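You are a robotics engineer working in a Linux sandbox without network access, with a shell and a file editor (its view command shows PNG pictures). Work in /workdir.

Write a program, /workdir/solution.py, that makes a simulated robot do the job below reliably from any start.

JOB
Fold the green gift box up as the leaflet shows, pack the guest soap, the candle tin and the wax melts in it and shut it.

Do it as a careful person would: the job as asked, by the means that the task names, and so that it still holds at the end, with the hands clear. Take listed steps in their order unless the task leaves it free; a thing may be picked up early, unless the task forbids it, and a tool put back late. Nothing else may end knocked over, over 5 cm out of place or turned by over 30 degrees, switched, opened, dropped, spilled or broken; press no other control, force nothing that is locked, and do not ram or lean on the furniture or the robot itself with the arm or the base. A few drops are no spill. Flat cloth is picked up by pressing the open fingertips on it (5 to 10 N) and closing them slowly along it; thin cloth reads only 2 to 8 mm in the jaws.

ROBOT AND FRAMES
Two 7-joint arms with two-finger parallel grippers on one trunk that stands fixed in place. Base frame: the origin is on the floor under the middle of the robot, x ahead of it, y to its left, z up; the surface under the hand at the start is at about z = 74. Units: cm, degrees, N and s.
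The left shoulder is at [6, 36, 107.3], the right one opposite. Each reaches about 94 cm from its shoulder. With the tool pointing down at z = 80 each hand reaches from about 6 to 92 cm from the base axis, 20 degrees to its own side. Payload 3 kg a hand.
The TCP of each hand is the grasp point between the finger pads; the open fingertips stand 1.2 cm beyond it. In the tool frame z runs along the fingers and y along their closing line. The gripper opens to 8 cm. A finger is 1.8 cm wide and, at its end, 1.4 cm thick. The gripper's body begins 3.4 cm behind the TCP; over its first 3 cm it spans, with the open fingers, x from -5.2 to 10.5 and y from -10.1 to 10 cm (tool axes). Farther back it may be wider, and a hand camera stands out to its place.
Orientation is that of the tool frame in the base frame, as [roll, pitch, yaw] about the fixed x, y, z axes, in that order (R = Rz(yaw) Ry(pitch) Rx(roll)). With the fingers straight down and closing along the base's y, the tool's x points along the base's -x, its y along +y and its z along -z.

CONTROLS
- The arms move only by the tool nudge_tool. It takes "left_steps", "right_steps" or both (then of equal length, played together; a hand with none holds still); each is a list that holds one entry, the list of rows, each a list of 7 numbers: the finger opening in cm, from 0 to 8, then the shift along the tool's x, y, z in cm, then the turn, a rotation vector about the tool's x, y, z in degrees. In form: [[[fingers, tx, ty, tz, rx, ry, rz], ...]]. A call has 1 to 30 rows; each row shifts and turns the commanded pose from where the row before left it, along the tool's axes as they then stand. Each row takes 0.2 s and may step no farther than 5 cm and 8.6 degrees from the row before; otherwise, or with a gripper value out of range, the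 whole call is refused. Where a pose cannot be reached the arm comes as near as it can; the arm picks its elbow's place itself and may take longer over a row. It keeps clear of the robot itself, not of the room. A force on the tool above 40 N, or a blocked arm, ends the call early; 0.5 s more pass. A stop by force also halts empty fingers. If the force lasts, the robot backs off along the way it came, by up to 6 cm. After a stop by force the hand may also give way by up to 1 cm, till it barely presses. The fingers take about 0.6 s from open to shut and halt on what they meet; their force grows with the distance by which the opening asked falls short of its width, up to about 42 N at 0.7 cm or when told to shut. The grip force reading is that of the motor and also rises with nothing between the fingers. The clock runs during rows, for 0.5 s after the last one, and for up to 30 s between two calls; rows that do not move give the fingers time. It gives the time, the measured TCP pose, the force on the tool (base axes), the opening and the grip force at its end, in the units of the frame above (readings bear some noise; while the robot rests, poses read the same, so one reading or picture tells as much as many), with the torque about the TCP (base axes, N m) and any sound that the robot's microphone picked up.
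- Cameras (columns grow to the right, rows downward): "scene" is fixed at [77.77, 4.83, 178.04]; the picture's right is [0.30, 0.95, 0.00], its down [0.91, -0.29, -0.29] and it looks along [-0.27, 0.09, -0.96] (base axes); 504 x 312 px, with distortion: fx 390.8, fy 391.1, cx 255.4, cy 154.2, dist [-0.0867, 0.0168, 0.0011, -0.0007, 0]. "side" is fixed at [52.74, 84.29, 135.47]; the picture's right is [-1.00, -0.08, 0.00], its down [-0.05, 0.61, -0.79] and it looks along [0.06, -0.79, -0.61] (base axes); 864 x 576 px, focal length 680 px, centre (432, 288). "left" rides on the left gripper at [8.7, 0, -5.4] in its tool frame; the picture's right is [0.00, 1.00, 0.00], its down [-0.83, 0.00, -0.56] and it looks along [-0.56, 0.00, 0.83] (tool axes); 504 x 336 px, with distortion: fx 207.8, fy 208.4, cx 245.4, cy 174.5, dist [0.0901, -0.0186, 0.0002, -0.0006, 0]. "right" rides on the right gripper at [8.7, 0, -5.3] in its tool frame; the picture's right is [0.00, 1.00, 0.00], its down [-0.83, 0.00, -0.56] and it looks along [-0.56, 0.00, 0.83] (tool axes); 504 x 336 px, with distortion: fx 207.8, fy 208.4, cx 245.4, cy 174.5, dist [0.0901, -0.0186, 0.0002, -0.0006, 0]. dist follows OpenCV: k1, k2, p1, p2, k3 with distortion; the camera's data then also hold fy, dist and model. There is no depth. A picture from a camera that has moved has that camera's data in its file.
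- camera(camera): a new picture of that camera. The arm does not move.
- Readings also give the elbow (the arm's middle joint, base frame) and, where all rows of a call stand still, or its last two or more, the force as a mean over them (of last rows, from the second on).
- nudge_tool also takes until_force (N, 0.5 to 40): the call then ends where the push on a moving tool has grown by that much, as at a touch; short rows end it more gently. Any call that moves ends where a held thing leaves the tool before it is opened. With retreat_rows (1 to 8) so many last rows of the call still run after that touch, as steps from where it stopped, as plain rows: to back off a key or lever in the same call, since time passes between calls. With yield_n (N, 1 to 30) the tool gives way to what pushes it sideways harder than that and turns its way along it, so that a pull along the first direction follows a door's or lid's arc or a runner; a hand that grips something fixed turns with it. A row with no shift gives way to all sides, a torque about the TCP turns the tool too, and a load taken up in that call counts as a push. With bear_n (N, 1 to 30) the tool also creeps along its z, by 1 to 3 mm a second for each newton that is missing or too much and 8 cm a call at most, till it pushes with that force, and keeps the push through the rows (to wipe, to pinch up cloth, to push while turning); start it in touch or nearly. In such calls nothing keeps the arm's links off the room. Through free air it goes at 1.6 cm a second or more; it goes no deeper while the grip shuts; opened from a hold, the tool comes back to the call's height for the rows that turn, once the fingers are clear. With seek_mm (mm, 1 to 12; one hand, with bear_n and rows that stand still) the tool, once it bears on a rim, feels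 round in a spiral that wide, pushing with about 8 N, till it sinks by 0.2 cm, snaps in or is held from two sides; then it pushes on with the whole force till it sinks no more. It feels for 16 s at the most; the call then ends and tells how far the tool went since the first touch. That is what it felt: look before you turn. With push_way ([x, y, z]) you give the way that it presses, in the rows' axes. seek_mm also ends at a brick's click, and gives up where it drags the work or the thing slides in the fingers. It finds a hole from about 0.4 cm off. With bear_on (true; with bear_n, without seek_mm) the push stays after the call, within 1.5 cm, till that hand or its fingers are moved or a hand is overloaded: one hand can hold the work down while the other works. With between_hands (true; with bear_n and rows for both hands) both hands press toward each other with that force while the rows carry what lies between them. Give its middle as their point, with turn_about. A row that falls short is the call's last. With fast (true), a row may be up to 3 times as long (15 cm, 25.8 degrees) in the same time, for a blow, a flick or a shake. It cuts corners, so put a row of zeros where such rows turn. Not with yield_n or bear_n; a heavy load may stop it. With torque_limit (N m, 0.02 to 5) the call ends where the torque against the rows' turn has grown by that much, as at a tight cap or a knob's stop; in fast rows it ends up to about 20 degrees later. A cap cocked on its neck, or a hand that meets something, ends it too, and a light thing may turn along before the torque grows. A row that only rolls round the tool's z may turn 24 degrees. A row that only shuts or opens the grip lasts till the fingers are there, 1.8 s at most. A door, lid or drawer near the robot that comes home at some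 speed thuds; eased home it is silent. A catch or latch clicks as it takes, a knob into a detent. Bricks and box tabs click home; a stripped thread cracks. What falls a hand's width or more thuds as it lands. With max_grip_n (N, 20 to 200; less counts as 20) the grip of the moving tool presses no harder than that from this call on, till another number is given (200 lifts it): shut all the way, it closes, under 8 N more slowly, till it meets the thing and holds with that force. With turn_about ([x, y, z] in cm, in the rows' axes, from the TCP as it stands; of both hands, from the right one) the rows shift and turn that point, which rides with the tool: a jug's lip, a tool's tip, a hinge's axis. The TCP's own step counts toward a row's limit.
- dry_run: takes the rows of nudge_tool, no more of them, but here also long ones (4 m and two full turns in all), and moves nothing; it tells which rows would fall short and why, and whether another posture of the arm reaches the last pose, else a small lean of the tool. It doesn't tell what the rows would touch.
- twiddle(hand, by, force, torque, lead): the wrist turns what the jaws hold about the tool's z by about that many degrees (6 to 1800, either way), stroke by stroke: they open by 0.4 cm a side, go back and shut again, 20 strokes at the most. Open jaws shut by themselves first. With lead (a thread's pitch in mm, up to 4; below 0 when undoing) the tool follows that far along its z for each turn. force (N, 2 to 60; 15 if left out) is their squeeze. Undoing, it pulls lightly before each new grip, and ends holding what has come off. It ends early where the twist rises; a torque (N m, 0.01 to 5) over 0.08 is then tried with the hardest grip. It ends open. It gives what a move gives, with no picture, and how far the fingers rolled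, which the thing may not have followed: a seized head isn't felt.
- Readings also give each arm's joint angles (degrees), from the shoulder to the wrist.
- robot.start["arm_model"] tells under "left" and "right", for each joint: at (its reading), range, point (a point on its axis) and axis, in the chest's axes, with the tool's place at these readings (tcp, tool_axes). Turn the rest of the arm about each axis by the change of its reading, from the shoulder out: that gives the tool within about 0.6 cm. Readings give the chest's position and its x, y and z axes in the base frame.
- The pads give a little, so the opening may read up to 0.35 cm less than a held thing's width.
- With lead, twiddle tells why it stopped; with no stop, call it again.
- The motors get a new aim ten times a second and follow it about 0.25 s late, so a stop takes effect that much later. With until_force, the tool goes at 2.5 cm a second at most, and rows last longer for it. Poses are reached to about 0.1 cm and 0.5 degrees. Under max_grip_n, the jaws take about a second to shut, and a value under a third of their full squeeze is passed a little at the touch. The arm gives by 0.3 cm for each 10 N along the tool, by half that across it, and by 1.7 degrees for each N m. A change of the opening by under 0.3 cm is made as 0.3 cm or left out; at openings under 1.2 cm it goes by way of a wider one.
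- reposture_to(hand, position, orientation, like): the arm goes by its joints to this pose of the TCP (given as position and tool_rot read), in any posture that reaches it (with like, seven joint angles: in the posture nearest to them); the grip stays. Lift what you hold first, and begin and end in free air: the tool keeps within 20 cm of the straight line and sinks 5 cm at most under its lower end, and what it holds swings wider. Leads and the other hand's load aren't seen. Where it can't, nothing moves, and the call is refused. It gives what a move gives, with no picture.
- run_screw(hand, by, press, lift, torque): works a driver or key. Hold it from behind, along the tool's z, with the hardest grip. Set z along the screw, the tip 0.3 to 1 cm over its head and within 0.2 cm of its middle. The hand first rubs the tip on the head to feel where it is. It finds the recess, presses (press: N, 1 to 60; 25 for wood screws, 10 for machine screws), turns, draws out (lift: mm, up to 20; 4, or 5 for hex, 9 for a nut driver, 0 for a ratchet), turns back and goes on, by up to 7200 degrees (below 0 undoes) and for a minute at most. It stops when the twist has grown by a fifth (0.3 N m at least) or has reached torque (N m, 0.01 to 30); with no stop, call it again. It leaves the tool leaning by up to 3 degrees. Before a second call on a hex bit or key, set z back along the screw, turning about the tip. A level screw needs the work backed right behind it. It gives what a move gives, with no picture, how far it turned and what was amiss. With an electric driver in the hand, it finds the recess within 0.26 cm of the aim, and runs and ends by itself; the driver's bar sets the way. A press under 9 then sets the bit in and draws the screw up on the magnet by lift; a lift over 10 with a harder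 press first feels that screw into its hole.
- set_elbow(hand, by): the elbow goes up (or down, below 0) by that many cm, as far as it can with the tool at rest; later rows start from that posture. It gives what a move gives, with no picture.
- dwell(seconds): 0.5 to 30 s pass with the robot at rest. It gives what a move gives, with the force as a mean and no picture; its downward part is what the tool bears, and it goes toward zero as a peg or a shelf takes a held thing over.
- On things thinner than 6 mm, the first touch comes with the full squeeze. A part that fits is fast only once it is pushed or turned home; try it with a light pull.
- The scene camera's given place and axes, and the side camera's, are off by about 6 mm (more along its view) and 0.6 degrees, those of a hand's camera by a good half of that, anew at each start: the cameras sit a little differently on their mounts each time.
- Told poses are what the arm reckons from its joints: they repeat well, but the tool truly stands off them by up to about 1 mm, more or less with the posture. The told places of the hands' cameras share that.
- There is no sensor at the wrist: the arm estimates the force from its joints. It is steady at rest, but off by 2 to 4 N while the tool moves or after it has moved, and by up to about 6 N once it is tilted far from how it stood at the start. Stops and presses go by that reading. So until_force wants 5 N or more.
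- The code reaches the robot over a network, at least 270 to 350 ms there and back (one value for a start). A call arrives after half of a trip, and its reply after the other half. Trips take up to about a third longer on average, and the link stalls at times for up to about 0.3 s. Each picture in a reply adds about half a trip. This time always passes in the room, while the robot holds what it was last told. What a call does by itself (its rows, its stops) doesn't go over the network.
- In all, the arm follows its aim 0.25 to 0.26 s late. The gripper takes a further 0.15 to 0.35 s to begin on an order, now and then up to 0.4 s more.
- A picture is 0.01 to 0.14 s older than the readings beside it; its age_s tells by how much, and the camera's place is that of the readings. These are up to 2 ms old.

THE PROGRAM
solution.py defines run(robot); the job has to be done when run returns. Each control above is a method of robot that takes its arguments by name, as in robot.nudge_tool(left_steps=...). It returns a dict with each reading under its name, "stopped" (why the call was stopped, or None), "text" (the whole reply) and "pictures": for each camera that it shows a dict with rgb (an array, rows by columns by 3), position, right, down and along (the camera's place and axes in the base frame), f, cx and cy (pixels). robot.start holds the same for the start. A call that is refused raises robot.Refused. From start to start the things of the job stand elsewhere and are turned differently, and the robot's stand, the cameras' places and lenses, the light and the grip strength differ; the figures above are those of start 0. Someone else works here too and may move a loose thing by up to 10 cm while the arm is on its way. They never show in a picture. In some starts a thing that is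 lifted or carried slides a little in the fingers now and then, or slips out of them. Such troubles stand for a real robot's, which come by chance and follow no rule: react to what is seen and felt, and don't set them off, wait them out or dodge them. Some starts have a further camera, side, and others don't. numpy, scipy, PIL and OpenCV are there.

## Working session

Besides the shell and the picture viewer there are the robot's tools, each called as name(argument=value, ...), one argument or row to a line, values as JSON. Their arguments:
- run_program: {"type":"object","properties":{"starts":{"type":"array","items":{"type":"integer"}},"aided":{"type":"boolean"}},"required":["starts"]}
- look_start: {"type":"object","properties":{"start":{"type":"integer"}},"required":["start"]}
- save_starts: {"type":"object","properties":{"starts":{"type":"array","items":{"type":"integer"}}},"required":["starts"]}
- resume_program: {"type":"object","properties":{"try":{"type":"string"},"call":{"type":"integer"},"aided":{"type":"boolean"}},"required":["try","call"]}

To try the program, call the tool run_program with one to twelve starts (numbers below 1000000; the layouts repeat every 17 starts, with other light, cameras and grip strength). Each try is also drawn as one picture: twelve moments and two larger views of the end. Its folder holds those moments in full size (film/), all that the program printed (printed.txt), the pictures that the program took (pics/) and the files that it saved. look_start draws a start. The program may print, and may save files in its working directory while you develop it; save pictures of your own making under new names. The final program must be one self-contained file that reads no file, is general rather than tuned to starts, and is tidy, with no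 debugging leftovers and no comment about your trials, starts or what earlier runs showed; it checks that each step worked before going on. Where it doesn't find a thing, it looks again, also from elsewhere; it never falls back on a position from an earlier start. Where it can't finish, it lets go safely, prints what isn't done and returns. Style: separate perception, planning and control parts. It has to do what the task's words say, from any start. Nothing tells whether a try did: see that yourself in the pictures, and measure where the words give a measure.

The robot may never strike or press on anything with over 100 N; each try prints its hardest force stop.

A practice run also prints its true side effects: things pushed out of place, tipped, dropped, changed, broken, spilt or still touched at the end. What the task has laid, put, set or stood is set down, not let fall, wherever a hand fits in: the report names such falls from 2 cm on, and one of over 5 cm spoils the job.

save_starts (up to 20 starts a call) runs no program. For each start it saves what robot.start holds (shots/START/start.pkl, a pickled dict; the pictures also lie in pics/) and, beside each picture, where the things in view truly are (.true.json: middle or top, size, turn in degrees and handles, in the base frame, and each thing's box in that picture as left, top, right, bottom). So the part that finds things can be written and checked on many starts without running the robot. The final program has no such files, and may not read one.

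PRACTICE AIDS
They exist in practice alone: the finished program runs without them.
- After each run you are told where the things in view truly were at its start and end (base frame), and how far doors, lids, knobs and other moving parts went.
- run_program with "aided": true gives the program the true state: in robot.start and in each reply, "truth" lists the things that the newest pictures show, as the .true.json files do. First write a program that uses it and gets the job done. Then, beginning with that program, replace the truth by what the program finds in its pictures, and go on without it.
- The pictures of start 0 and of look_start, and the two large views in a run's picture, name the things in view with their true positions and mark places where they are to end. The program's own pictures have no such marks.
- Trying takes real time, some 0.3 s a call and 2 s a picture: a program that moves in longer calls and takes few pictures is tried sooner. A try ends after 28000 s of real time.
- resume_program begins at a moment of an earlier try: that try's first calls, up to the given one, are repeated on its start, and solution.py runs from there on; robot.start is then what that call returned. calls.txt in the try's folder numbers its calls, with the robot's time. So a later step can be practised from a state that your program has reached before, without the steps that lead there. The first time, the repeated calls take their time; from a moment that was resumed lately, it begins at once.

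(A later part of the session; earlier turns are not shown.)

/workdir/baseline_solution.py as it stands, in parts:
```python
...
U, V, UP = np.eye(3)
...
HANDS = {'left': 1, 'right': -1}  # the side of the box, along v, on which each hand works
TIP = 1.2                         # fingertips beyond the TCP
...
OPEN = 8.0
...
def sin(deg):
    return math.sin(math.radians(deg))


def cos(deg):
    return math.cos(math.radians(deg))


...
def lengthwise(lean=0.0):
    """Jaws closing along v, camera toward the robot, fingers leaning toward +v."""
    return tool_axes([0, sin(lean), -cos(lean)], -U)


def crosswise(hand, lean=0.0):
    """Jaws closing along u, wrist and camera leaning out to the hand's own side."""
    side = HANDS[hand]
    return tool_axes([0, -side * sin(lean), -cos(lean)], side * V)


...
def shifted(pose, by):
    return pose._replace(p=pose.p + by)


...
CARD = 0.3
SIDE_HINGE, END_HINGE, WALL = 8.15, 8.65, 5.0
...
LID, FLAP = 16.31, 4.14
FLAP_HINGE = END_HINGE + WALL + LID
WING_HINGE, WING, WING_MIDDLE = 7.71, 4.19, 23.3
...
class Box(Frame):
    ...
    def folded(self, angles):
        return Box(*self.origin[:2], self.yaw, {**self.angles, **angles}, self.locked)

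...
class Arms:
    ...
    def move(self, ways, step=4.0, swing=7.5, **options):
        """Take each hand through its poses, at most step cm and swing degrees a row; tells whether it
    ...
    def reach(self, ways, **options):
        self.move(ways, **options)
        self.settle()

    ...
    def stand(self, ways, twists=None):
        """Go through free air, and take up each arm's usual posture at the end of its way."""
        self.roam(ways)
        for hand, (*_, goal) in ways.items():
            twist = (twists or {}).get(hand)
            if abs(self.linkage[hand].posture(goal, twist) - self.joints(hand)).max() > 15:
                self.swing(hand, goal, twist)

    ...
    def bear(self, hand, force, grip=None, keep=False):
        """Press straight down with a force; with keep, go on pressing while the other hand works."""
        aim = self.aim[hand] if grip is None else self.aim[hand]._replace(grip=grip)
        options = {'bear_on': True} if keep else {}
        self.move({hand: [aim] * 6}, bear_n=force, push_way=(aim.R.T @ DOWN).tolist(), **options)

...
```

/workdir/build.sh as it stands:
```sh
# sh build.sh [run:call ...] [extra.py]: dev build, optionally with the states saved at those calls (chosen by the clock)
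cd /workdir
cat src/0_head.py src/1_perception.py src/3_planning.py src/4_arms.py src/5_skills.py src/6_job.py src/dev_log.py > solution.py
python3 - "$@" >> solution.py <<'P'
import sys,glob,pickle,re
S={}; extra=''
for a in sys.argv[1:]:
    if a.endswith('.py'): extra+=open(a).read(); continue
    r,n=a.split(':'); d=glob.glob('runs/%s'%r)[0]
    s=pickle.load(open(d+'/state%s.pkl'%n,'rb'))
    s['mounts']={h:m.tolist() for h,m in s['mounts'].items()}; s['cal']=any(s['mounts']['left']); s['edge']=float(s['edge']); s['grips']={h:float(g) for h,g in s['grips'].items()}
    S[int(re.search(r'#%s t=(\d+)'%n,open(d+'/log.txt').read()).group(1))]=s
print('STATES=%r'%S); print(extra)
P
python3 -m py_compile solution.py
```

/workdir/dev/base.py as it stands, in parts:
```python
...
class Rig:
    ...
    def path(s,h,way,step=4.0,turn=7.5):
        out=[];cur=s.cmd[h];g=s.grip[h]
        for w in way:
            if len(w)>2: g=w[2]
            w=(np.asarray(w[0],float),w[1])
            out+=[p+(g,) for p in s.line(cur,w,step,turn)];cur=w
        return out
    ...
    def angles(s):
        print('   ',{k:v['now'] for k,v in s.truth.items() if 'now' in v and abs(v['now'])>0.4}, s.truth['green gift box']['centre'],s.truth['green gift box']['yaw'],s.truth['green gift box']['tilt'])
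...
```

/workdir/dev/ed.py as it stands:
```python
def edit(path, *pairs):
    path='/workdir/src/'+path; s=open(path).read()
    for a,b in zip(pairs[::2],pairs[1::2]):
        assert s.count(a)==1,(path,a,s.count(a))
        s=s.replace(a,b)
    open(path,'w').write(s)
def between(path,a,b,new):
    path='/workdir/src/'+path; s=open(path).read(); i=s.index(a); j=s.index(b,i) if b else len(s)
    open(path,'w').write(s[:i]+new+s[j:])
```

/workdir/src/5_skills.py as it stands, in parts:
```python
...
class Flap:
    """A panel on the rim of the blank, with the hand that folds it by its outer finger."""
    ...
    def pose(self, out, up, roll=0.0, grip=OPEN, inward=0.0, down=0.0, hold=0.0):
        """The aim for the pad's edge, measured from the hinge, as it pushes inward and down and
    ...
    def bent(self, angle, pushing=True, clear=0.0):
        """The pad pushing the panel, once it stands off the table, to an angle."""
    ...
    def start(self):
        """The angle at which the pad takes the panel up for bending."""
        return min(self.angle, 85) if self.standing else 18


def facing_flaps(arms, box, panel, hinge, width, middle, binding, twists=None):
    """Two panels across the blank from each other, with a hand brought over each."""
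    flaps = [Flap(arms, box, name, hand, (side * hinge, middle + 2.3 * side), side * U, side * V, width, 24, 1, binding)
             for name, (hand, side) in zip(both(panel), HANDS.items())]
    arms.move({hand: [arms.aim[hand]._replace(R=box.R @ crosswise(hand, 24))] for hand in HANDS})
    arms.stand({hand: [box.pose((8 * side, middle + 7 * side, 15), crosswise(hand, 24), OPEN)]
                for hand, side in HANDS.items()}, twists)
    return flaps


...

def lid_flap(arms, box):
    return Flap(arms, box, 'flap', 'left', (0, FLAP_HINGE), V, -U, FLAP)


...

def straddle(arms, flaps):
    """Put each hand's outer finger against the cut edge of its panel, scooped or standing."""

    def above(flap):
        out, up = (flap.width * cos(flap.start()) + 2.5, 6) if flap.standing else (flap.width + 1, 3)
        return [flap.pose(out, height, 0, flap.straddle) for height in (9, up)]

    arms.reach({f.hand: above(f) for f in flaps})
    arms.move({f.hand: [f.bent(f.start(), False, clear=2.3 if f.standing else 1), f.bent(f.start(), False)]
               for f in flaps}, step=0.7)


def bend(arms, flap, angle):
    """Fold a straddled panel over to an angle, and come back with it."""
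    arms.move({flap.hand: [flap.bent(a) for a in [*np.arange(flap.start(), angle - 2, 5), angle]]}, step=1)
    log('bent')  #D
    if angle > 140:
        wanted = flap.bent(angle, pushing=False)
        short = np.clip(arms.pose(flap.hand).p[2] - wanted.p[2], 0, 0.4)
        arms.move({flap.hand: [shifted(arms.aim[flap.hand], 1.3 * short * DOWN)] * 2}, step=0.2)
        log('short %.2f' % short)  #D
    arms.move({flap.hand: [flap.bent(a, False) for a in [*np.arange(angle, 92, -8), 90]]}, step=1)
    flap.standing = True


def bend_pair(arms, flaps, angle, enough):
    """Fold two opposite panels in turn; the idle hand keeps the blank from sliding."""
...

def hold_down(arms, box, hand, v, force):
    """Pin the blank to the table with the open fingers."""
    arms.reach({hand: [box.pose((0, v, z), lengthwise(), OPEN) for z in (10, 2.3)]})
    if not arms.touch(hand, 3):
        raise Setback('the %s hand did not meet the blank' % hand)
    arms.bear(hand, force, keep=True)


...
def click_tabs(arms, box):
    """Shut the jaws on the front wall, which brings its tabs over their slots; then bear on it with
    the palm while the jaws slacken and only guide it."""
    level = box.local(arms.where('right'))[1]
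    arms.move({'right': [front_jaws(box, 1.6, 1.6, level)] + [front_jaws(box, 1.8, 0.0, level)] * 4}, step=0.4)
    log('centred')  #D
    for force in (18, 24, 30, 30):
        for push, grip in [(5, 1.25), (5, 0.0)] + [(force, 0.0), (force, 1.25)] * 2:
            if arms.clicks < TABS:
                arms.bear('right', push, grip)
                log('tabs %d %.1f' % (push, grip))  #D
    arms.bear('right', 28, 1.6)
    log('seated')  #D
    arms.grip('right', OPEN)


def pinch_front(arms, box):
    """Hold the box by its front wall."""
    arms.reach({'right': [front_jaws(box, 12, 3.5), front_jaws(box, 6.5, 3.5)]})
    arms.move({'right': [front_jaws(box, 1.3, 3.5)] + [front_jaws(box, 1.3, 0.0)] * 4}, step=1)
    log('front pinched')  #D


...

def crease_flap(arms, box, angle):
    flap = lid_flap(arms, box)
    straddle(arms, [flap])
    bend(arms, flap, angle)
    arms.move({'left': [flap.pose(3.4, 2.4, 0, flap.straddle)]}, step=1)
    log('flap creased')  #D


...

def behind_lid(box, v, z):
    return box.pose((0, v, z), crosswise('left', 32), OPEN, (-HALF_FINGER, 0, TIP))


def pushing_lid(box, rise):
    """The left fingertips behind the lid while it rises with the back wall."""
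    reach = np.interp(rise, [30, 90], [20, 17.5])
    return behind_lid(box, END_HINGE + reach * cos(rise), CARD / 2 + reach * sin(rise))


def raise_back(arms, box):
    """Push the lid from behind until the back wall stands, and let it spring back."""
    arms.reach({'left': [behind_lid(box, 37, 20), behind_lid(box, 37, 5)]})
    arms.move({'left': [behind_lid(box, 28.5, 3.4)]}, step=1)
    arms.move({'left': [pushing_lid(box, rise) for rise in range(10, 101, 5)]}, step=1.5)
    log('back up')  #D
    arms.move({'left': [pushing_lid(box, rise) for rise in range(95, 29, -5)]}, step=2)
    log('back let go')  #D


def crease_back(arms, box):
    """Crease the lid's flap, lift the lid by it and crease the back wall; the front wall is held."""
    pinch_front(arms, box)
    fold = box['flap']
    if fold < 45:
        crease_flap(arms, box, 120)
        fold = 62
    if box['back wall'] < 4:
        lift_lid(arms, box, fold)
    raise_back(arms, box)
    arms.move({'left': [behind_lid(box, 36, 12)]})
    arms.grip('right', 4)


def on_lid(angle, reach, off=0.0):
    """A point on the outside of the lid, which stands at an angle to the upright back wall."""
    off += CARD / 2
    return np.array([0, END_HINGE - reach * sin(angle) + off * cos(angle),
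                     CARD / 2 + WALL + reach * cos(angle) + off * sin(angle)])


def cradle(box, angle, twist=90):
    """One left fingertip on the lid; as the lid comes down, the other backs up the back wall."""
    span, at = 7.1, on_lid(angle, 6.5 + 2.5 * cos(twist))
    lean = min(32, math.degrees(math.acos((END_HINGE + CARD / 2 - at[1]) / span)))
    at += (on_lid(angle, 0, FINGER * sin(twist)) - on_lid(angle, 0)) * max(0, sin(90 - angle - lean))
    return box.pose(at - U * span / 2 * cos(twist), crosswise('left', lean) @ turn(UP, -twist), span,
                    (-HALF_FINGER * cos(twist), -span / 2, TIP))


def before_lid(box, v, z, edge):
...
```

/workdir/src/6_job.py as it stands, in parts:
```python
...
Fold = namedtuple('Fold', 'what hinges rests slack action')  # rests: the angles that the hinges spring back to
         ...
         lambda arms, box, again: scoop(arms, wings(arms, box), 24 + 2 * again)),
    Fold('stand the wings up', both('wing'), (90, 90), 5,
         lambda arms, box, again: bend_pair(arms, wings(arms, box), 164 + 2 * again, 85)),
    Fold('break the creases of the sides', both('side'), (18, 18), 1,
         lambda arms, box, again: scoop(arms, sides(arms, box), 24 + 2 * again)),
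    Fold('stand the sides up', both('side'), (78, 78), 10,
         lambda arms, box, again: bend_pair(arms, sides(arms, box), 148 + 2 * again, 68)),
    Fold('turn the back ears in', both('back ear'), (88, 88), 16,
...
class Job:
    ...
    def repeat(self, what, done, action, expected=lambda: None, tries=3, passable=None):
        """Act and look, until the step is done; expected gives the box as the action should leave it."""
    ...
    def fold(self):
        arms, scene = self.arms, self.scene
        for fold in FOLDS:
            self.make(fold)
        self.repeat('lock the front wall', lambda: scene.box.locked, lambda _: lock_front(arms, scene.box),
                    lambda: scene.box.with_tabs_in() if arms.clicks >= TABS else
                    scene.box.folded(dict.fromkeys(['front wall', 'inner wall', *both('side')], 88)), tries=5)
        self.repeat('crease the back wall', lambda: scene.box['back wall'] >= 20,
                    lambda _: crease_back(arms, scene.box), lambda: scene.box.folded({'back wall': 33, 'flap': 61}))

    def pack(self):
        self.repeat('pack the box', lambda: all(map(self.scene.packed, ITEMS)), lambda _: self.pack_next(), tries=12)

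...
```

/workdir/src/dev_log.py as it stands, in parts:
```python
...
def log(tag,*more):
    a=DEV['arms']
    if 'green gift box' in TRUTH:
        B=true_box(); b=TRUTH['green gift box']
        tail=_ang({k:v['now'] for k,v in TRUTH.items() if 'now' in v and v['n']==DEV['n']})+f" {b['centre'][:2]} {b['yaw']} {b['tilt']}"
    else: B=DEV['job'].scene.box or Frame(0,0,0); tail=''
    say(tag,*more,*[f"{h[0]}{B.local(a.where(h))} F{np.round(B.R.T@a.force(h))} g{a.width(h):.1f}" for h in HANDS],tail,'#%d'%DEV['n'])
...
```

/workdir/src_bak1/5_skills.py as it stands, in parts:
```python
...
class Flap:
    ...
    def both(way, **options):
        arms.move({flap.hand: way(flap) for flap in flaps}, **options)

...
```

run_program(
  starts=[100,101,102,104,106,107],
)

```text
start 100: the program ran to its end; ended at 966 s after 422 calls; force stops 0; side effects: none; picture: runs/103_start100/film.png
truly, at the start (base frame, cm): green gift box middle [72.4, 14.4, 74.1], turned -7.0 degrees; guest soap middle [53.7, -16.2, 75.1], turned -103.0 degrees; green gift box inside top [72.4, 14.6, 74.3], turned -7.0 degrees; candle tin middle [54.6, -32.6, 75.1], turned 14.0 degrees; wax melts middle [79.8, -17.2, 75.0], turned -90.0 degrees; green gift box left side middle [61.8, 15.7, 74.1], turned to -0.0 degrees (shut 90.0, open 0.0); green gift box left back ear middle [63.1, 26.7, 74.1], turned to 0.0 degrees (shut 90.0, open 0.0); green gift box left front ear middle [60.5, 4.5, 74.1], turned to -0.0 degrees (shut 90.0, open 0.0); green gift box back wall middle [73.7, 25.5, 74.1], turned to -0.0 degrees (shut 90.0, open 0.0); green gift box left lid wing middle [65.4, 37.6, 74.1], turned to 0.0 degrees (shut 90.0, open 0.0); green gift box front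 wall middle [71.0, 3.3, 74.1], turned to -0.0 degrees (shut 90.0, open 0.0); green gift box lid middle [75.0, 36.1, 74.1], turned to 0.0 degrees (shut 90.0, open 0.0); green gift box wall top middle [70.7, 0.5, 74.1], turned to -0.0 degrees (shut 90.0, open 0.0); green gift box inner wall middle [70.4, -2.3, 74.1], turned to 0.0 degrees (shut 90.0, open 0.0); green gift box right side middle [83.0, 13.1, 74.1], turned to -0.0 degrees (shut 90.0, open 0.0); green gift box right back ear middle [84.3, 24.2, 74.1], turned to 0.0 degrees (shut 90.0, open 0.0)
truly, at the end (base frame, cm): green gift box middle [62.4, 6.5, 74.1], turned 4.0 degrees; guest soap middle [64.4, 10.0, 75.4], turned -86.0 degrees; green gift box inside top [62.4, 6.7, 74.3], turned 4.0 degrees; candle tin middle [58.5, 8.8, 75.4], turned -73.0 degrees; wax melts middle [62.7, 2.8, 75.3], turned -86.0 degrees; green gift box wall top middle [63.0, -1.8, 79.2], turned to 88.5 degrees (shut 90.0, open 0.0); green gift box right front ear middle [68.2, -1.4, 76.7], turned to 89.6 degrees (shut 90.0, open 0.0); green gift box lid flap middle [62.9, -1.0, 76.9], turned to 86.6 degrees (shut 90.0, open 0.0); green gift box front wall middle [63.0, -2.1, 76.7], turned to 89.4 degrees (shut 90.0, open 0.0); green gift box inner wall middle [62.9, -1.4, 76.7], turned to 90.7 degrees (shut 90.0, open 0.0); green gift box lid middle [62.3, 7.2, 79.1], turned to 93.1 degrees (shut 90.0, open 0.0); green gift box left front ear middle [57.7, -2.2, 76.7], turned to 89.6 degrees (shut 90.0, open 0.0); green gift box right lid wing middle [70.0, 7.5, 77.1], turned to 91.0 degrees (shut 90.0, open 0.0); green gift box right side middle [70.5, 7.1, 76.7], turned to 89.3 degrees (shut 90.0, open 0.0); green gift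 box left lid wing middle [54.7, 6.4, 77.1], turned to 90.2 degrees (shut 90.0, open 0.0); green gift box left side middle [54.2, 5.9, 76.7], turned to 89.3 degrees (shut 90.0, open 0.0)
truly, parts that move: green gift box left side turns from 90 (shut) to 0 (open) degrees: -0 at the start, -0 to 140.2 on the way, 89.3 at the end; green gift box left back ear turns from 90 (shut) to 0 (open) degrees: 0 at the start, -7.2 to 167.9 on the way, 89.4 at the end; green gift box left front ear turns from 90 (shut) to 0 (open) degrees: -0 at the start, -7.1 to 167.2 on the way, 89.6 at the end; green gift box back wall turns from 90 (shut) to 0 (open) degrees: -0 at the start, -0.8 to 90.5 on the way, 87.5 at the end; green gift box left lid wing turns from 90 (shut) to 0 (open) degrees: 0 at the start, 0 to 163.9 on the way, 90.2 at the end; green gift box front wall turns from 90 (shut) to 0 (open) degrees: -0 at the start, -0.1 to 90.6 on the way, 89.4 at the end; green gift box lid turns from 90 (shut) to 0 (open) degrees: 0 at the start, -1.1 to 93.1 on the way, 93.1 at the end; green gift box wall top turns from 90 (shut) to 0 (open) degrees: -0 at the start, -0 to 95.6 on the way, 88.5 at the end
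Setback: the wax melts is not squarely in the jaws
The box is folded, packed and shut.

start 101: the program ran to its end; ended at 961 s after 436 calls; force stops 0; side effects: none; picture: runs/103_start101/film.png
truly, at the start (base frame, cm): green gift box middle [64.9, 9.3, 74.1], turned -25.0 degrees; guest soap middle [62.9, -27.1, 75.1], turned -127.0 degrees; green gift box inside top [65.0, 9.5, 74.3], turned -25.0 degrees; candle tin middle [89.0, -27.6, 75.1], turned -88.0 degrees; wax melts middle [61.6, -40.0, 75.0], turned 161.0 degrees; green gift box left back ear middle [59.9, 23.9, 74.1], turned to 0.0 degrees (shut 90.0, open 0.0); green gift box back wall middle [69.6, 19.4, 74.1], turned to -0.0 degrees (shut 90.0, open 0.0); green gift box left side middle [55.2, 13.8, 74.1], turned to 0.0 degrees (shut 90.0, open 0.0); green gift box lid middle [74.1, 29.1, 74.1], turned to 0.0 degrees (shut 90.0, open 0.0); green gift box left lid wing middle [65.4, 33.5, 74.1], turned to 0.0 degrees (shut 90.0, open 0.0); green gift box right back ear middle [79.2, 14.9, 74.1], turned to 0.0 degrees (shut 90.0, open 0.0); green gift box right side middle [74.6, 4.8, 74.1], turned to 0.0 degrees (shut 90.0, open 0.0); green gift box front wall middle [60.2, -0.9, 74.1], turned to -0.0 degrees (shut 90.0, open 0.0); green gift box left front ear middle [50.5, 3.5, 74.1], turned to -0.0 degrees (shut 90.0, open 0.0); green gift box right lid wing middle [82.9, 25.4, 74.1], turned to 0.0 degrees (shut 90.0, open 0.0); green gift box wall top middle [59.0, -3.4, 74.1], turned to -0.0 degrees (shut 90.0, open 0.0)
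truly, at the end (base frame, cm): green gift box middle [61.5, 5.8, 74.1], turned -1.0 degrees; guest soap middle [63.9, 9.2, 75.4], turned -91.0 degrees; green gift box inside top [61.5, 6.0, 74.3], turned -1.0 degrees; candle tin middle [58.0, 8.5, 75.4], turned 2.0 degrees; wax melts middle [61.5, 1.9, 75.3], turned 89.0 degrees; green gift box wall top middle [61.4, -2.5, 79.2], turned to 88.8 degrees (shut 90.0, open 0.0); green gift box right front ear middle [66.6, -2.6, 76.7], turned to 89.6 degrees (shut 90.0, open 0.0); green gift box lid flap middle [61.4, -1.7, 77.0], turned to 86.9 degrees (shut 90.0, open 0.0); green gift box front wall middle [61.4, -2.9, 76.7], turned to 89.4 degrees (shut 90.0, open 0.0); green gift box inner wall middle [61.4, -2.1, 76.7], turned to 90.4 degrees (shut 90.0, open 0.0); green gift box lid middle [61.5, 6.5, 79.1], turned to 92.8 degrees (shut 90.0, open 0.0); green gift box left front ear middle [56.1, -2.4, 76.7], turned to 89.6 degrees (shut 90.0, open 0.0); green gift box right lid wing middle [69.2, 6.1, 77.2], turned to 89.5 degrees (shut 90.0, open 0.0); green gift box right side middle [69.7, 5.7, 76.7], turned to 89.3 degrees (shut 90.0, open 0.0); green gift box left lid wing middle [53.8, 6.4, 77.2], turned to 89.3 degrees (shut 90.0, open 0.0); green gift box left side middle [53.3, 6.0, 76.7], turned to 89.3 degrees (shut 90.0, open 0.0)
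truly, parts that move: green gift box left back ear turns from 90 (shut) to 0 (open) degrees: 0 at the start, -10.5 to 167.4 on the way, 89.4 at the end; green gift box back wall turns from 90 (shut) to 0 (open) degrees: -0 at the start, -0.1 to 90.5 on the way, 87.5 at the end; green gift box left side turns from 90 (shut) to 0 (open) degrees: 0 at the start, 0 to 142 on the way, 89.3 at the end; green gift box lid turns from 90 (shut) to 0 (open) degrees: 0 at the start, -1.1 to 92.8 on the way, 92.8 at the end; green gift box left lid wing turns from 90 (shut) to 0 (open) degrees: 0 at the start, 0 to 162.5 on the way, 89.3 at the end; green gift box right back ear turns from 90 (shut) to 0 (open) degrees: 0 at the start, -17 to 166.6 on the way, 89.5 at the end; green gift box right side turns from 90 (shut) to 0 (open) degrees: 0 at the start, 0 to 145 on the way, 89.3 at the end; green gift box front wall turns from 90 (shut) to 0 (open) degrees: -0 at the start, -0.1 to 90.7 on the way, 89.4 at the end
Setback: the guest soap is not squarely in the jaws
The box is folded, packed and shut.

start 102: the program ran to its end; ended at 1052 s after 473 calls; force stops 0; side effects: none; picture: runs/103_start102/film.png
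truly, at the start (base frame, cm): green gift box middle [54.9, 8.1, 74.1], turned 4.0 degrees; guest soap middle [69.3, -9.3, 75.1], turned -18.0 degrees; green gift box inside top [54.9, 8.3, 74.3], turned 4.0 degrees; candle tin middle [51.2, -20.0, 75.1], turned -138.0 degrees; wax melts middle [61.3, -27.9, 75.0], turned -2.0 degrees; green gift box back wall middle [54.1, 19.2, 74.1], turned to -0.0 degrees (shut 90.0, open 0.0); green gift box right back ear middle [64.7, 20.0, 74.1], turned to 0.0 degrees (shut 90.0, open 0.0); green gift box lid middle [53.3, 29.9, 74.1], turned to 0.0 degrees (shut 90.0, open 0.0); green gift box left back ear middle [43.5, 18.4, 74.1], turned to 0.0 degrees (shut 90.0, open 0.0); green gift box right lid wing middle [62.9, 30.9, 74.1], turned to 0.0 degrees (shut 90.0, open 0.0); green gift box right side middle [65.5, 8.9, 74.1], turned to -0.0 degrees (shut 90.0, open 0.0); green gift box left lid wing middle [43.7, 29.5, 74.1], turned to 0.0 degrees (shut 90.0, open 0.0); green gift box left side middle [44.2, 7.3, 74.1], turned to -0.0 degrees (shut 90.0, open 0.0); gift box leaflet middle [83.7, 25.0, 87.3], turned -107.0 degrees; green gift box lid flap middle [52.6, 40.0, 74.1], turned to 0.0 degrees (shut 90.0, open 0.0); green gift box front wall middle [55.7, -3.1, 74.1], turned to -0.0 degrees (shut 90.0, open 0.0)
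truly, at the end (base frame, cm): green gift box middle [48.1, 4.8, 74.1], turned -1.0 degrees; guest soap middle [50.6, 8.0, 75.4], turned -91.0 degrees; green gift box inside top [48.1, 5.0, 74.3], turned -1.0 degrees; candle tin middle [44.5, 7.6, 75.4], turned -49.0 degrees; wax melts middle [48.1, 1.2, 75.3], turned -91.0 degrees; green gift box wall top middle [48.0, -3.5, 79.2], turned to 82.2 degrees (shut 90.0, open 0.0); green gift box right front ear middle [53.2, -3.6, 76.7], turned to 89.6 degrees (shut 90.0, open 0.0); green gift box lid flap middle [48.0, -2.7, 77.0], turned to 86.8 degrees (shut 90.0, open 0.0); green gift box front wall middle [48.0, -3.8, 76.7], turned to 89.5 degrees (shut 90.0, open 0.0); green gift box inner wall middle [48.0, -3.1, 76.8], turned to 96.9 degrees (shut 90.0, open 0.0); green gift box lid middle [48.2, 5.6, 79.1], turned to 93.0 degrees (shut 90.0, open 0.0); green gift box left front ear middle [42.7, -3.4, 76.7], turned to 89.6 degrees (shut 90.0, open 0.0); green gift box right lid wing middle [55.9, 5.1, 77.1], turned to 89.7 degrees (shut 90.0, open 0.0); green gift box right side middle [56.3, 4.7, 76.7], turned to 89.3 degrees (shut 90.0, open 0.0); green gift box left lid wing middle [40.5, 5.4, 77.1], turned to 90.1 degrees (shut 90.0, open 0.0); green gift box left side middle [40.0, 5.0, 76.7], turned to 89.3 degrees (shut 90.0, open 0.0)
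truly, parts that move: green gift box back wall turns from 90 (shut) to 0 (open) degrees: -0 at the start, -2.9 to 90.5 on the way, 87.5 at the end; green gift box right back ear turns from 90 (shut) to 0 (open) degrees: 0 at the start, -16.7 to 169.5 on the way, 89.4 at the end; green gift box lid turns from 90 (shut) to 0 (open) degrees: 0 at the start, -1.9 to 93 on the way, 93 at the end; green gift box left back ear turns from 90 (shut) to 0 (open) degrees: 0 at the start, -9.9 to 167.2 on the way, 89.5 at the end; green gift box right lid wing turns from 90 (shut) to 0 (open) degrees: 0 at the start, 0 to 163.7 on the way, 89.7 at the end; green gift box right side turns from 90 (shut) to 0 (open) degrees: -0 at the start, -0 to 144.9 on the way, 89.3 at the end; green gift box left lid wing turns from 90 (shut) to 0 (open) degrees: 0 at the start, 0 to 164.2 on the way, 90.1 at the end; green gift box left side turns from 90 (shut) to 0 (open) degrees: -0 at the start, -0 to 141.6 on the way, 89.3 at the end
Setback: stopped in row 22 (right hand): the held thing left the tool; the commanded pose is now the measured one
The box is folded, packed and shut.

start 104: the program ran to its end; ended at 1003 s after 456 calls; force stops 0; side effects: none; picture: runs/103_start104/film.png
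truly, at the start (base frame, cm): green gift box middle [59.5, 12.6, 74.1], turned 3.0 degrees; guest soap middle [42.4, -18.4, 75.1], turned 120.0 degrees; green gift box inside top [59.4, 12.7, 74.3], turned 3.0 degrees; candle tin middle [62.8, -14.6, 75.1], turned -151.0 degrees; wax melts middle [51.4, -16.1, 75.0], turned -30.0 degrees; green gift box left side middle [48.8, 12.0, 74.1], turned to -0.0 degrees (shut 90.0, open 0.0); green gift box left back ear middle [48.3, 23.2, 74.1], turned to 0.0 degrees (shut 90.0, open 0.0); green gift box back wall middle [58.9, 23.7, 74.1], turned to -0.0 degrees (shut 90.0, open 0.0); green gift box left front ear middle [49.4, 0.8, 74.1], turned to -0.0 degrees (shut 90.0, open 0.0); green gift box front wall middle [60.0, 1.4, 74.1], turned to -0.0 degrees (shut 90.0, open 0.0); green gift box left lid wing middle [48.7, 34.2, 74.1], turned to 0.0 degrees (shut 90.0, open 0.0); green gift box wall top middle [60.1, -1.4, 74.1], turned to -0.0 degrees (shut 90.0, open 0.0); green gift box right side middle [70.1, 13.1, 74.1], turned to -0.0 degrees (shut 90.0, open 0.0); green gift box lid middle [58.4, 34.4, 74.1], turned to 0.0 degrees (shut 90.0, open 0.0); green gift box right back ear middle [69.5, 24.2, 74.1], turned to 0.0 degrees (shut 90.0, open 0.0); green gift box inner wall middle [60.3, -4.2, 74.1], turned to 0.0 degrees (shut 90.0, open 0.0)
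truly, at the end (base frame, cm): green gift box middle [50.1, 4.1, 74.1], turned 1.0 degrees; guest soap middle [52.6, 7.5, 75.4], turned 91.0 degrees; green gift box inside top [50.1, 4.3, 74.3], turned 1.0 degrees; candle tin middle [46.6, 6.6, 75.4], turned 117.0 degrees; wax melts middle [50.2, 0.3, 75.3], turned -89.0 degrees; green gift box wall top middle [50.3, -4.2, 79.2], turned to 88.3 degrees (shut 90.0, open 0.0); green gift box right front ear middle [55.5, -4.1, 76.7], turned to 89.6 degrees (shut 90.0, open 0.0); green gift box lid flap middle [50.3, -3.4, 77.0], turned to 86.7 degrees (shut 90.0, open 0.0); green gift box front wall middle [50.3, -4.5, 76.7], turned to 89.4 degrees (shut 90.0, open 0.0); green gift box inner wall middle [50.3, -3.8, 76.7], turned to 90.9 degrees (shut 90.0, open 0.0); green gift box lid middle [50.1, 4.8, 79.1], turned to 93.0 degrees (shut 90.0, open 0.0); green gift box left front ear middle [45.0, -4.3, 76.7], turned to 89.6 degrees (shut 90.0, open 0.0); green gift box right lid wing middle [57.8, 4.7, 77.1], turned to 89.5 degrees (shut 90.0, open 0.0); green gift box right side middle [58.3, 4.3, 76.7], turned to 89.3 degrees (shut 90.0, open 0.0); green gift box left lid wing middle [42.4, 4.4, 77.1], turned to 89.3 degrees (shut 90.0, open 0.0); green gift box left side middle [41.9, 3.9, 76.7], turned to 89.3 degrees (shut 90.0, open 0.0)
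truly, parts that move: green gift box left side turns from 90 (shut) to 0 (open) degrees: -0 at the start, -0 to 141.3 on the way, 89.3 at the end; green gift box left back ear turns from 90 (shut) to 0 (open) degrees: 0 at the start, -9.2 to 167.4 on the way, 89.4 at the end; green gift box back wall turns from 90 (shut) to 0 (open) degrees: -0 at the start, -0.2 to 90.5 on the way, 87.5 at the end; green gift box left front ear turns from 90 (shut) to 0 (open) degrees: -0 at the start, -9 to 172 on the way, 89.6 at the end; green gift box front wall turns from 90 (shut) to 0 (open) degrees: -0 at the start, -0 to 90.6 on the way, 89.4 at the end; green gift box left lid wing turns from 90 (shut) to 0 (open) degrees: 0 at the start, 0 to 164.4 on the way, 89.3 at the end; green gift box wall top turns from 90 (shut) to 0 (open) degrees: -0 at the start, -0 to 93.7 on the way, 88.3 at the end; green gift box right side turns from 90 (shut) to 0 (open) degrees: -0 at the start, -0 to 144.5 on the way, 89.3 at the end
Setback: the fingers came down on something
The box is folded, packed and shut.

start 106: the program ran to its end; ended at 1039 s after 479 calls; force stops 0; side effects: none; picture: runs/103_start106/film.png
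truly, at the start (base frame, cm): green gift box middle [54.5, 0.8, 74.1], turned 12.0 degrees; guest soap middle [65.5, -22.6, 75.1], turned 70.0 degrees; green gift box inside top [54.5, 0.9, 74.3], turned 12.0 degrees; candle tin middle [38.8, -33.0, 75.1], turned -41.0 degrees; wax melts middle [53.4, -25.1, 75.0], turned -3.0 degrees; gift box leaflet middle [84.9, 8.6, 87.3], turned -102.0 degrees; green gift box right back ear middle [62.5, 13.9, 74.1], turned to 0.0 degrees (shut 90.0, open 0.0); green gift box right side middle [64.9, 3.1, 74.1], turned to 0.0 degrees (shut 90.0, open 0.0); green gift box back wall middle [52.1, 11.7, 74.1], turned to -0.0 degrees (shut 90.0, open 0.0); green gift box right lid wing middle [59.2, 24.5, 74.1], turned to 0.0 degrees (shut 90.0, open 0.0); green gift box lid middle [49.8, 22.1, 74.1], turned to 0.0 degrees (shut 90.0, open 0.0); green gift box right front ear middle [67.4, -7.9, 74.1], turned to -0.0 degrees (shut 90.0, open 0.0); green gift box left front ear middle [46.6, -12.5, 74.1], turned to -0.0 degrees (shut 90.0, open 0.0); green gift box inner wall middle [58.2, -15.7, 74.1], turned to 0.0 degrees (shut 90.0, open 0.0); green gift box front wall middle [56.9, -10.2, 74.1], turned to -0.0 degrees (shut 90.0, open 0.0); green gift box left back ear middle [41.7, 9.3, 74.1], turned to 0.0 degrees (shut 90.0, open 0.0)
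truly, at the end (base frame, cm): green gift box middle [48.7, 4.1, 74.1], turned 0.0 degrees; guest soap middle [51.0, 7.2, 75.4], turned 90.0 degrees; green gift box inside top [48.7, 4.3, 74.3], turned 0.0 degrees; candle tin middle [44.9, 6.6, 75.4], turned -131.0 degrees; wax melts middle [48.9, 0.4, 75.3], turned -90.0 degrees; green gift box wall top middle [48.7, -4.3, 79.2], turned to 88.9 degrees (shut 90.0, open 0.0); green gift box right front ear middle [54.0, -4.2, 76.7], turned to 89.6 degrees (shut 90.0, open 0.0); green gift box lid flap middle [48.7, -3.4, 77.0], turned to 86.7 degrees (shut 90.0, open 0.0); green gift box front wall middle [48.7, -4.6, 76.7], turned to 89.4 degrees (shut 90.0, open 0.0); green gift box inner wall middle [48.7, -3.9, 76.7], turned to 90.3 degrees (shut 90.0, open 0.0); green gift box lid middle [48.7, 4.8, 79.1], turned to 93.0 degrees (shut 90.0, open 0.0); green gift box right lid wing middle [56.4, 4.5, 77.1], turned to 89.8 degrees (shut 90.0, open 0.0); green gift box left front ear middle [43.5, -4.3, 76.7], turned to 89.6 degrees (shut 90.0, open 0.0); green gift box right side middle [56.9, 4.1, 76.7], turned to 89.3 degrees (shut 90.0, open 0.0); green gift box left lid wing middle [41.0, 4.5, 77.1], turned to 89.7 degrees (shut 90.0, open 0.0); green gift box left side middle [40.5, 4.1, 76.7], turned to 89.3 degrees (shut 90.0, open 0.0)
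truly, parts that move: green gift box right back ear turns from 90 (shut) to 0 (open) degrees: 0 at the start, -15.1 to 166.6 on the way, 89.5 at the end; green gift box right side turns from 90 (shut) to 0 (open) degrees: 0 at the start, 0 to 144.3 on the way, 89.3 at the end; green gift box back wall turns from 90 (shut) to 0 (open) degrees: -0 at the start, -0.7 to 90.5 on the way, 87.5 at the end; green gift box right lid wing turns from 90 (shut) to 0 (open) degrees: 0 at the start, 0 to 163.5 on the way, 89.8 at the end; green gift box lid turns from 90 (shut) to 0 (open) degrees: 0 at the start, -1.1 to 93 on the way, 93 at the end; green gift box right front ear turns from 90 (shut) to 0 (open) degrees: -0 at the start, -15 to 167.7 on the way, 89.6 at the end; green gift box left front ear turns from 90 (shut) to 0 (open) degrees: -0 at the start, -5.9 to 170.1 on the way, 89.6 at the end; green gift box inner wall turns from 90 (shut) to 0 (open) degrees: 0 at the start, 0 to 106.3 on the way, 90.3 at the end
The box is folded, packed and shut.

start 107: the program ran to its end; ended at 927 s after 404 calls; force stops 0; side effects: none; picture: runs/103_start107/film.png
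truly, at the start (base frame, cm): green gift box middle [51.4, 7.3, 74.1], turned -8.0 degrees; guest soap middle [45.3, -17.0, 75.1], turned 158.0 degrees; green gift box inside top [51.4, 7.4, 74.3], turned -8.0 degrees; candle tin middle [72.0, -13.7, 75.1], turned -35.0 degrees; wax melts middle [63.1, -20.7, 75.0], turned 165.0 degrees; green gift box back wall middle [53.0, 18.3, 74.1], turned to -0.0 degrees (shut 90.0, open 0.0); green gift box right back ear middle [63.5, 16.7, 74.1], turned to 0.0 degrees (shut 90.0, open 0.0); green gift box lid middle [54.6, 28.9, 74.1], turned to 0.0 degrees (shut 90.0, open 0.0); green gift box right lid wing middle [64.2, 27.8, 74.1], turned to 0.0 degrees (shut 90.0, open 0.0); green gift box left back ear middle [42.5, 19.8, 74.1], turned to 0.0 degrees (shut 90.0, open 0.0); green gift box right side middle [61.9, 5.7, 74.1], turned to -0.0 degrees (shut 90.0, open 0.0); green gift box left lid wing middle [45.1, 30.6, 74.1], turned to 0.0 degrees (shut 90.0, open 0.0); green gift box left side middle [40.8, 8.8, 74.1], turned to -0.0 degrees (shut 90.0, open 0.0); green gift box lid flap middle [56.1, 39.0, 74.1], turned to 0.0 degrees (shut 90.0, open 0.0); green gift box front wall middle [49.8, -3.8, 74.1], turned to -0.0 degrees (shut 90.0, open 0.0); green gift box right front ear middle [60.3, -5.4, 74.1], turned to -0.0 degrees (shut 90.0, open 0.0)
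truly, at the end (base frame, cm): green gift box middle [51.9, 6.5, 74.1], turned 0.0 degrees; guest soap middle [54.2, 9.8, 75.4], turned 90.0 degrees; green gift box inside top [52.0, 6.7, 74.3], turned 0.0 degrees; candle tin middle [48.3, 9.3, 75.4], turned 55.0 degrees; wax melts middle [51.9, 2.7, 75.3], turned 90.0 degrees; green gift box wall top middle [51.9, -1.8, 79.2], turned to 87.5 degrees (shut 90.0, open 0.0); green gift box right front ear middle [57.2, -1.8, 76.7], turned to 89.6 degrees (shut 90.0, open 0.0); green gift box lid flap middle [51.9, -1.0, 77.0], turned to 86.8 degrees (shut 90.0, open 0.0); green gift box front wall middle [51.9, -2.1, 76.7], turned to 89.4 degrees (shut 90.0, open 0.0); green gift box inner wall middle [51.9, -1.4, 76.7], turned to 91.6 degrees (shut 90.0, open 0.0); green gift box lid middle [52.0, 7.3, 79.1], turned to 92.9 degrees (shut 90.0, open 0.0); green gift box left front ear middle [46.6, -1.8, 76.7], turned to 89.6 degrees (shut 90.0, open 0.0); green gift box right lid wing middle [59.6, 6.9, 77.1], turned to 90.4 degrees (shut 90.0, open 0.0); green gift box right side middle [60.1, 6.5, 76.7], turned to 89.3 degrees (shut 90.0, open 0.0); green gift box left lid wing middle [44.3, 7.0, 77.1], turned to 90.1 degrees (shut 90.0, open 0.0); green gift box left side middle [43.8, 6.6, 76.7], turned to 89.3 degrees (shut 90.0, open 0.0)
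truly, parts that move: green gift box back wall turns from 90 (shut) to 0 (open) degrees: -0 at the start, -0.8 to 90.5 on the way, 87.5 at the end; green gift box right back ear turns from 90 (shut) to 0 (open) degrees: 0 at the start, -16.1 to 166.9 on the way, 89.5 at the end; green gift box lid turns from 90 (shut) to 0 (open) degrees: 0 at the start, -0.5 to 92.9 on the way, 92.9 at the end; green gift box right lid wing turns from 90 (shut) to 0 (open) degrees: 0 at the start, 0 to 163.5 on the way, 90.4 at the end; green gift box left back ear turns from 90 (shut) to 0 (open) degrees: 0 at the start, -9.2 to 168.8 on the way, 89.4 at the end; green gift box right side turns from 90 (shut) to 0 (open) degrees: -0 at the start, -0 to 144.6 on the way, 89.3 at the end; green gift box left lid wing turns from 90 (shut) to 0 (open) degrees: 0 at the start, 0 to 163.8 on the way, 90.1 at the end; green gift box left side turns from 90 (shut) to 0 (open) degrees: -0 at the start, -0 to 141.2 on the way, 89.3 at the end
The box is folded, packed and shut.
```

```bash
cd /workdir && python3 - <<'E'
import sys; sys.path.insert(0,'dev')
from ed import *
f='5_skills.py'
between(f,"def facing_flaps","def lid_flap",'''def facing_flaps(arms, box, panel, hinge, width, binding, holds):
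    """Two panels across the blank from each other; holds gives each hand's v and its lean."""
    return [Flap(arms, box, name, hand, (side * hinge, holds[hand][0]), side * U, side * V, width, holds[hand][1],
                 binding=binding) for name, (hand, side) in zip(both(panel), HANDS.items())]


def over_blank(arms, box, panel, hinge, width, binding, middle, twists=None):
    """Two facing panels of the flat blank, with the hands brought over them back to back."""
    arms.move({hand: [arms.aim[hand]._replace(R=box.R @ crosswise(hand, 24))] for hand in HANDS})
    arms.stand({hand: [box.pose((8 * side, middle + 7 * side, 15), crosswise(hand, 24), OPEN)]
                for hand, side in HANDS.items()}, twists)
    return facing_flaps(arms, box, panel, hinge, width, binding,
                        {hand: (middle + 2.3 * side, 24) for hand, side in HANDS.items()})


def wings(arms, box):
    return over_blank(arms, box, 'wing', WING_HINGE, WING, 20, WING_MIDDLE)


def sides(arms, box):
    return over_blank(arms, box, 'side', SIDE_HINGE, WALL, 55, -2, {'left': 60, 'right': 5})


''')
between(f,"def straddle(","def bend(",'''def come_over(arms, flaps):
    arms.reach({f.hand: [f.pose(f.beside(), up, 0, f.straddle) for up in (9, 6 if f.standing else 3)] for f in flaps})


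def straddle(arms, flaps):
    """Put each hand's outer finger against the cut edge of its panel, scooped or standing."""
    arms.move({f.hand: [f.bent(f.start(), False, clear=2.3 if f.standing else 1), f.bent(f.start(), False)]
               for f in flaps}, step=0.7)


''')
edit(f,'''        return min(self.angle, 85) if self.standing else 18
''','''        return min(self.angle, 85) if self.standing else 18

    def beside(self):
        """How far out from the hinge the pad comes down clear of the panel."""
        return self.width * cos(self.start()) + 2.5 if self.standing else self.width + 1
''','''def hold_down(''','''def fold_sides(arms, box, angle, enough):
    flaps = sides(arms, box)
    come_over(arms, flaps)
    bend_pair(arms, flaps, angle, enough)


def hold_down(''')
between(f,"def crease_flap","def behind_lid",'''def on_flap(box, rise, fold, grip, beyond=0.0, aside=0.0):
    """The left jaws astride the lid's flap, for the angles of the back wall and of the flap."""

    def way(angle):
        return np.array([0, cos(angle), sin(angle)])

    at = END_HINGE * V + CARD / 2 * UP + (WALL + LID) * way(rise) + (2.4 + beyond) * way(rise + fold)
    return box.pose(at + 2 * U, lengthwise(rise + fold - 90), grip, (0, aside, TIP))


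def lead_lid(arms, box, *angles):
    """Lead the lid by its pinched flap through angles of the back wall and of the flap; then let go."""
    for start, end in zip(angles, angles[1:]):
        arms.move({'left': [on_flap(box, *pair, 0.0) for pair in np.linspace(start, end, 14)]}, step=1.5)
        log('led %s' % (end,))  #D
    arms.move({'left': [on_flap(box, *angles[-1], 5.0)] * 3 + [on_flap(box, *angles[-1], 5.0, 7)]})
    log('lid let go')  #D


def lift_lid(arms, box):
    """Tip the scooped flap up between the jaws and lift the lid by it, which breaks the back wall's crease."""
    flap = lid_flap(arms, box, 2)
    come_over(arms, [flap])
    straddle(arms, [flap])
    arms.move({'left': [flap.bent(angle) for angle in np.linspace(flap.start(), 68, 11)]}, step=1)
    log('flap tipped')  #D
    arms.move({'left': [on_flap(box, 0, 66, grip, aside=max(0, grip - CARD) / 2)
                        for grip in (flap.straddle, 4.3, 3.3, 2.3, 1.3, 0.0, 0.0) for _ in range(2)]}, step=1)
    log('flap pinched')  #D
    lead_lid(arms, box, (0, 66), (66, 45), (26, 38))


''')
edit(f,'''def lid_flap(arms, box):
    return Flap(arms, box, 'flap', 'left', (0, FLAP_HINGE), V, -U, FLAP)''','''def lid_flap(arms, box, u=0):
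    return Flap(arms, box, 'flap', 'left', (u, FLAP_HINGE), V, -U, FLAP)''')
between(f,"def raise_back","def on_lid",'''def raise_back(arms, box):
    """With the front wall held, stand the back wall up. It springs back part of the way."""
    pinch_front(arms, box)
    if box['back wall'] < 4:
        lift_lid(arms, box)
    arms.reach({'left': [behind_lid(box, 39, 20), behind_lid(box, 39, 5)]})
    arms.move({'left': [behind_lid(box, 28.5, 3.4)]}, step=1)
    log('behind')  #D
    arms.move({'left': [pushing_lid(box, rise) for rise in range(10, 96, 5)]}, step=1.5)
    log('back up')  #D
    arms.move({'left': [pushing_lid(box, rise) for rise in range(90, 29, -5)]}, step=2)
    log('back let go')  #D
    arms.move({'left': [behind_lid(box, 38, 12)]})
    arms.grip('right', 4)


def fold_wings(arms, box, angle, enough):
    """Fold the lid's wings in against the table. The right hand, upright so as to clear the box, leads the lid down."""
    holds = {'left': (26.8, 24), 'right': (20, 0)}
    far, near = facing_flaps(arms, box, 'wing', WING_HINGE, WING, 20, holds)
    low, radius = near.pose(near.beside(), 0.5, 0, near.straddle), holds['right'][0] - END_HINGE
    arc = [shifted(low, box.way((0, cos(rise) - 1, sin(rise))) * radius) for rise in range(50, -1, -5)]
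    arms.move({hand: [arms.aim[hand]._replace(R=box.R @ crosswise(hand, holds[hand][1]))] for hand in HANDS})
    arms.stand({'left': [box.pose((8, 36, 25), crosswise('left', 24), OPEN)],
                'right': [shifted(arc[0], box.way((0, -4, 9)))]})
    arms.reach({'right': arc[:1]})
    arms.move({'right': arc}, step=1)
    log('lid down')  #D
    come_over(arms, [far])
    log('over wing')  #D
    bend_pair(arms, [far, near], angle, enough)


def fold_flap(arms, box, angle):
    """With the front wall held, take the flap, fold it in past square and lift the lid again."""
    rise, fold = box['back wall'], box['flap']
    pinch_front(arms, box)
    arms.reach({'left': [on_flap(box, rise, fold, OPEN, 7), on_flap(box, rise, fold, OPEN)]}, step=1)
    log('at flap')  #D
    arms.move({'left': [on_flap(box, rise, fold, grip) for grip in (6, 4, 2, 0.0, 0.0, 0.0, 0.0)]})
    log('flap pinched')  #D
    lead_lid(arms, box, (rise, fold), (10, angle), (20, 66), (64, 60), (28, 60))
    arms.grip('right', 4)


''')
edit(f,'''    arms.bear('right', 28, 1.6)
    log('seated')  #D
''','''    for grip in (1.25, 1.6):
        arms.bear('right', 30, grip)
        log('seated')  #D
''')
j='6_job.py'
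edit(j,'''    Fold('stand the wings up', both('wing'), (90, 90), 5,
         lambda arms, box, again: bend_pair(arms, wings(arms, box), 164 + 2 * again, 85)),
''','',"bend_pair(arms, sides(arms, box), 148 + 2 * again, 68)","fold_sides(arms, box, 148 + 2 * again, 68)")
between(j,"        self.repeat('crease the back wall'","    def pack(self)",'''        self.repeat('raise the back wall', lambda: scene.box['back wall'] >= 20 or scene.box['far wing'] > 60,
                    lambda _: raise_back(arms, scene.box), lambda: scene.box.folded({'back wall': 33, 'flap': 33}))
        self.repeat('fold the wings in', lambda: min(scene.box[wing] for wing in both('wing')) >= 85,
                    lambda again: fold_wings(arms, scene.box, 164 + 2 * again, 85),
                    lambda: scene.box.folded({'back wall': 20, 'far wing': 90, 'near wing': 90, 'flap': 28}))
        self.repeat('fold the flap in', lambda: scene.box['flap'] >= 48,
                    lambda again: fold_flap(arms, scene.box, 120 + 4 * again),
                    lambda: scene.box.folded({'back wall': 28, 'flap': 60}))

''')
E
sh build.sh; grep -n "straddle(arms" src/*.py
```

```text
src/5_skills.py:138:def straddle(arms, flaps):
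src/5_skills.py:159:    straddle(arms, flaps)
src/5_skills.py:329:    straddle(arms, [flap])
```

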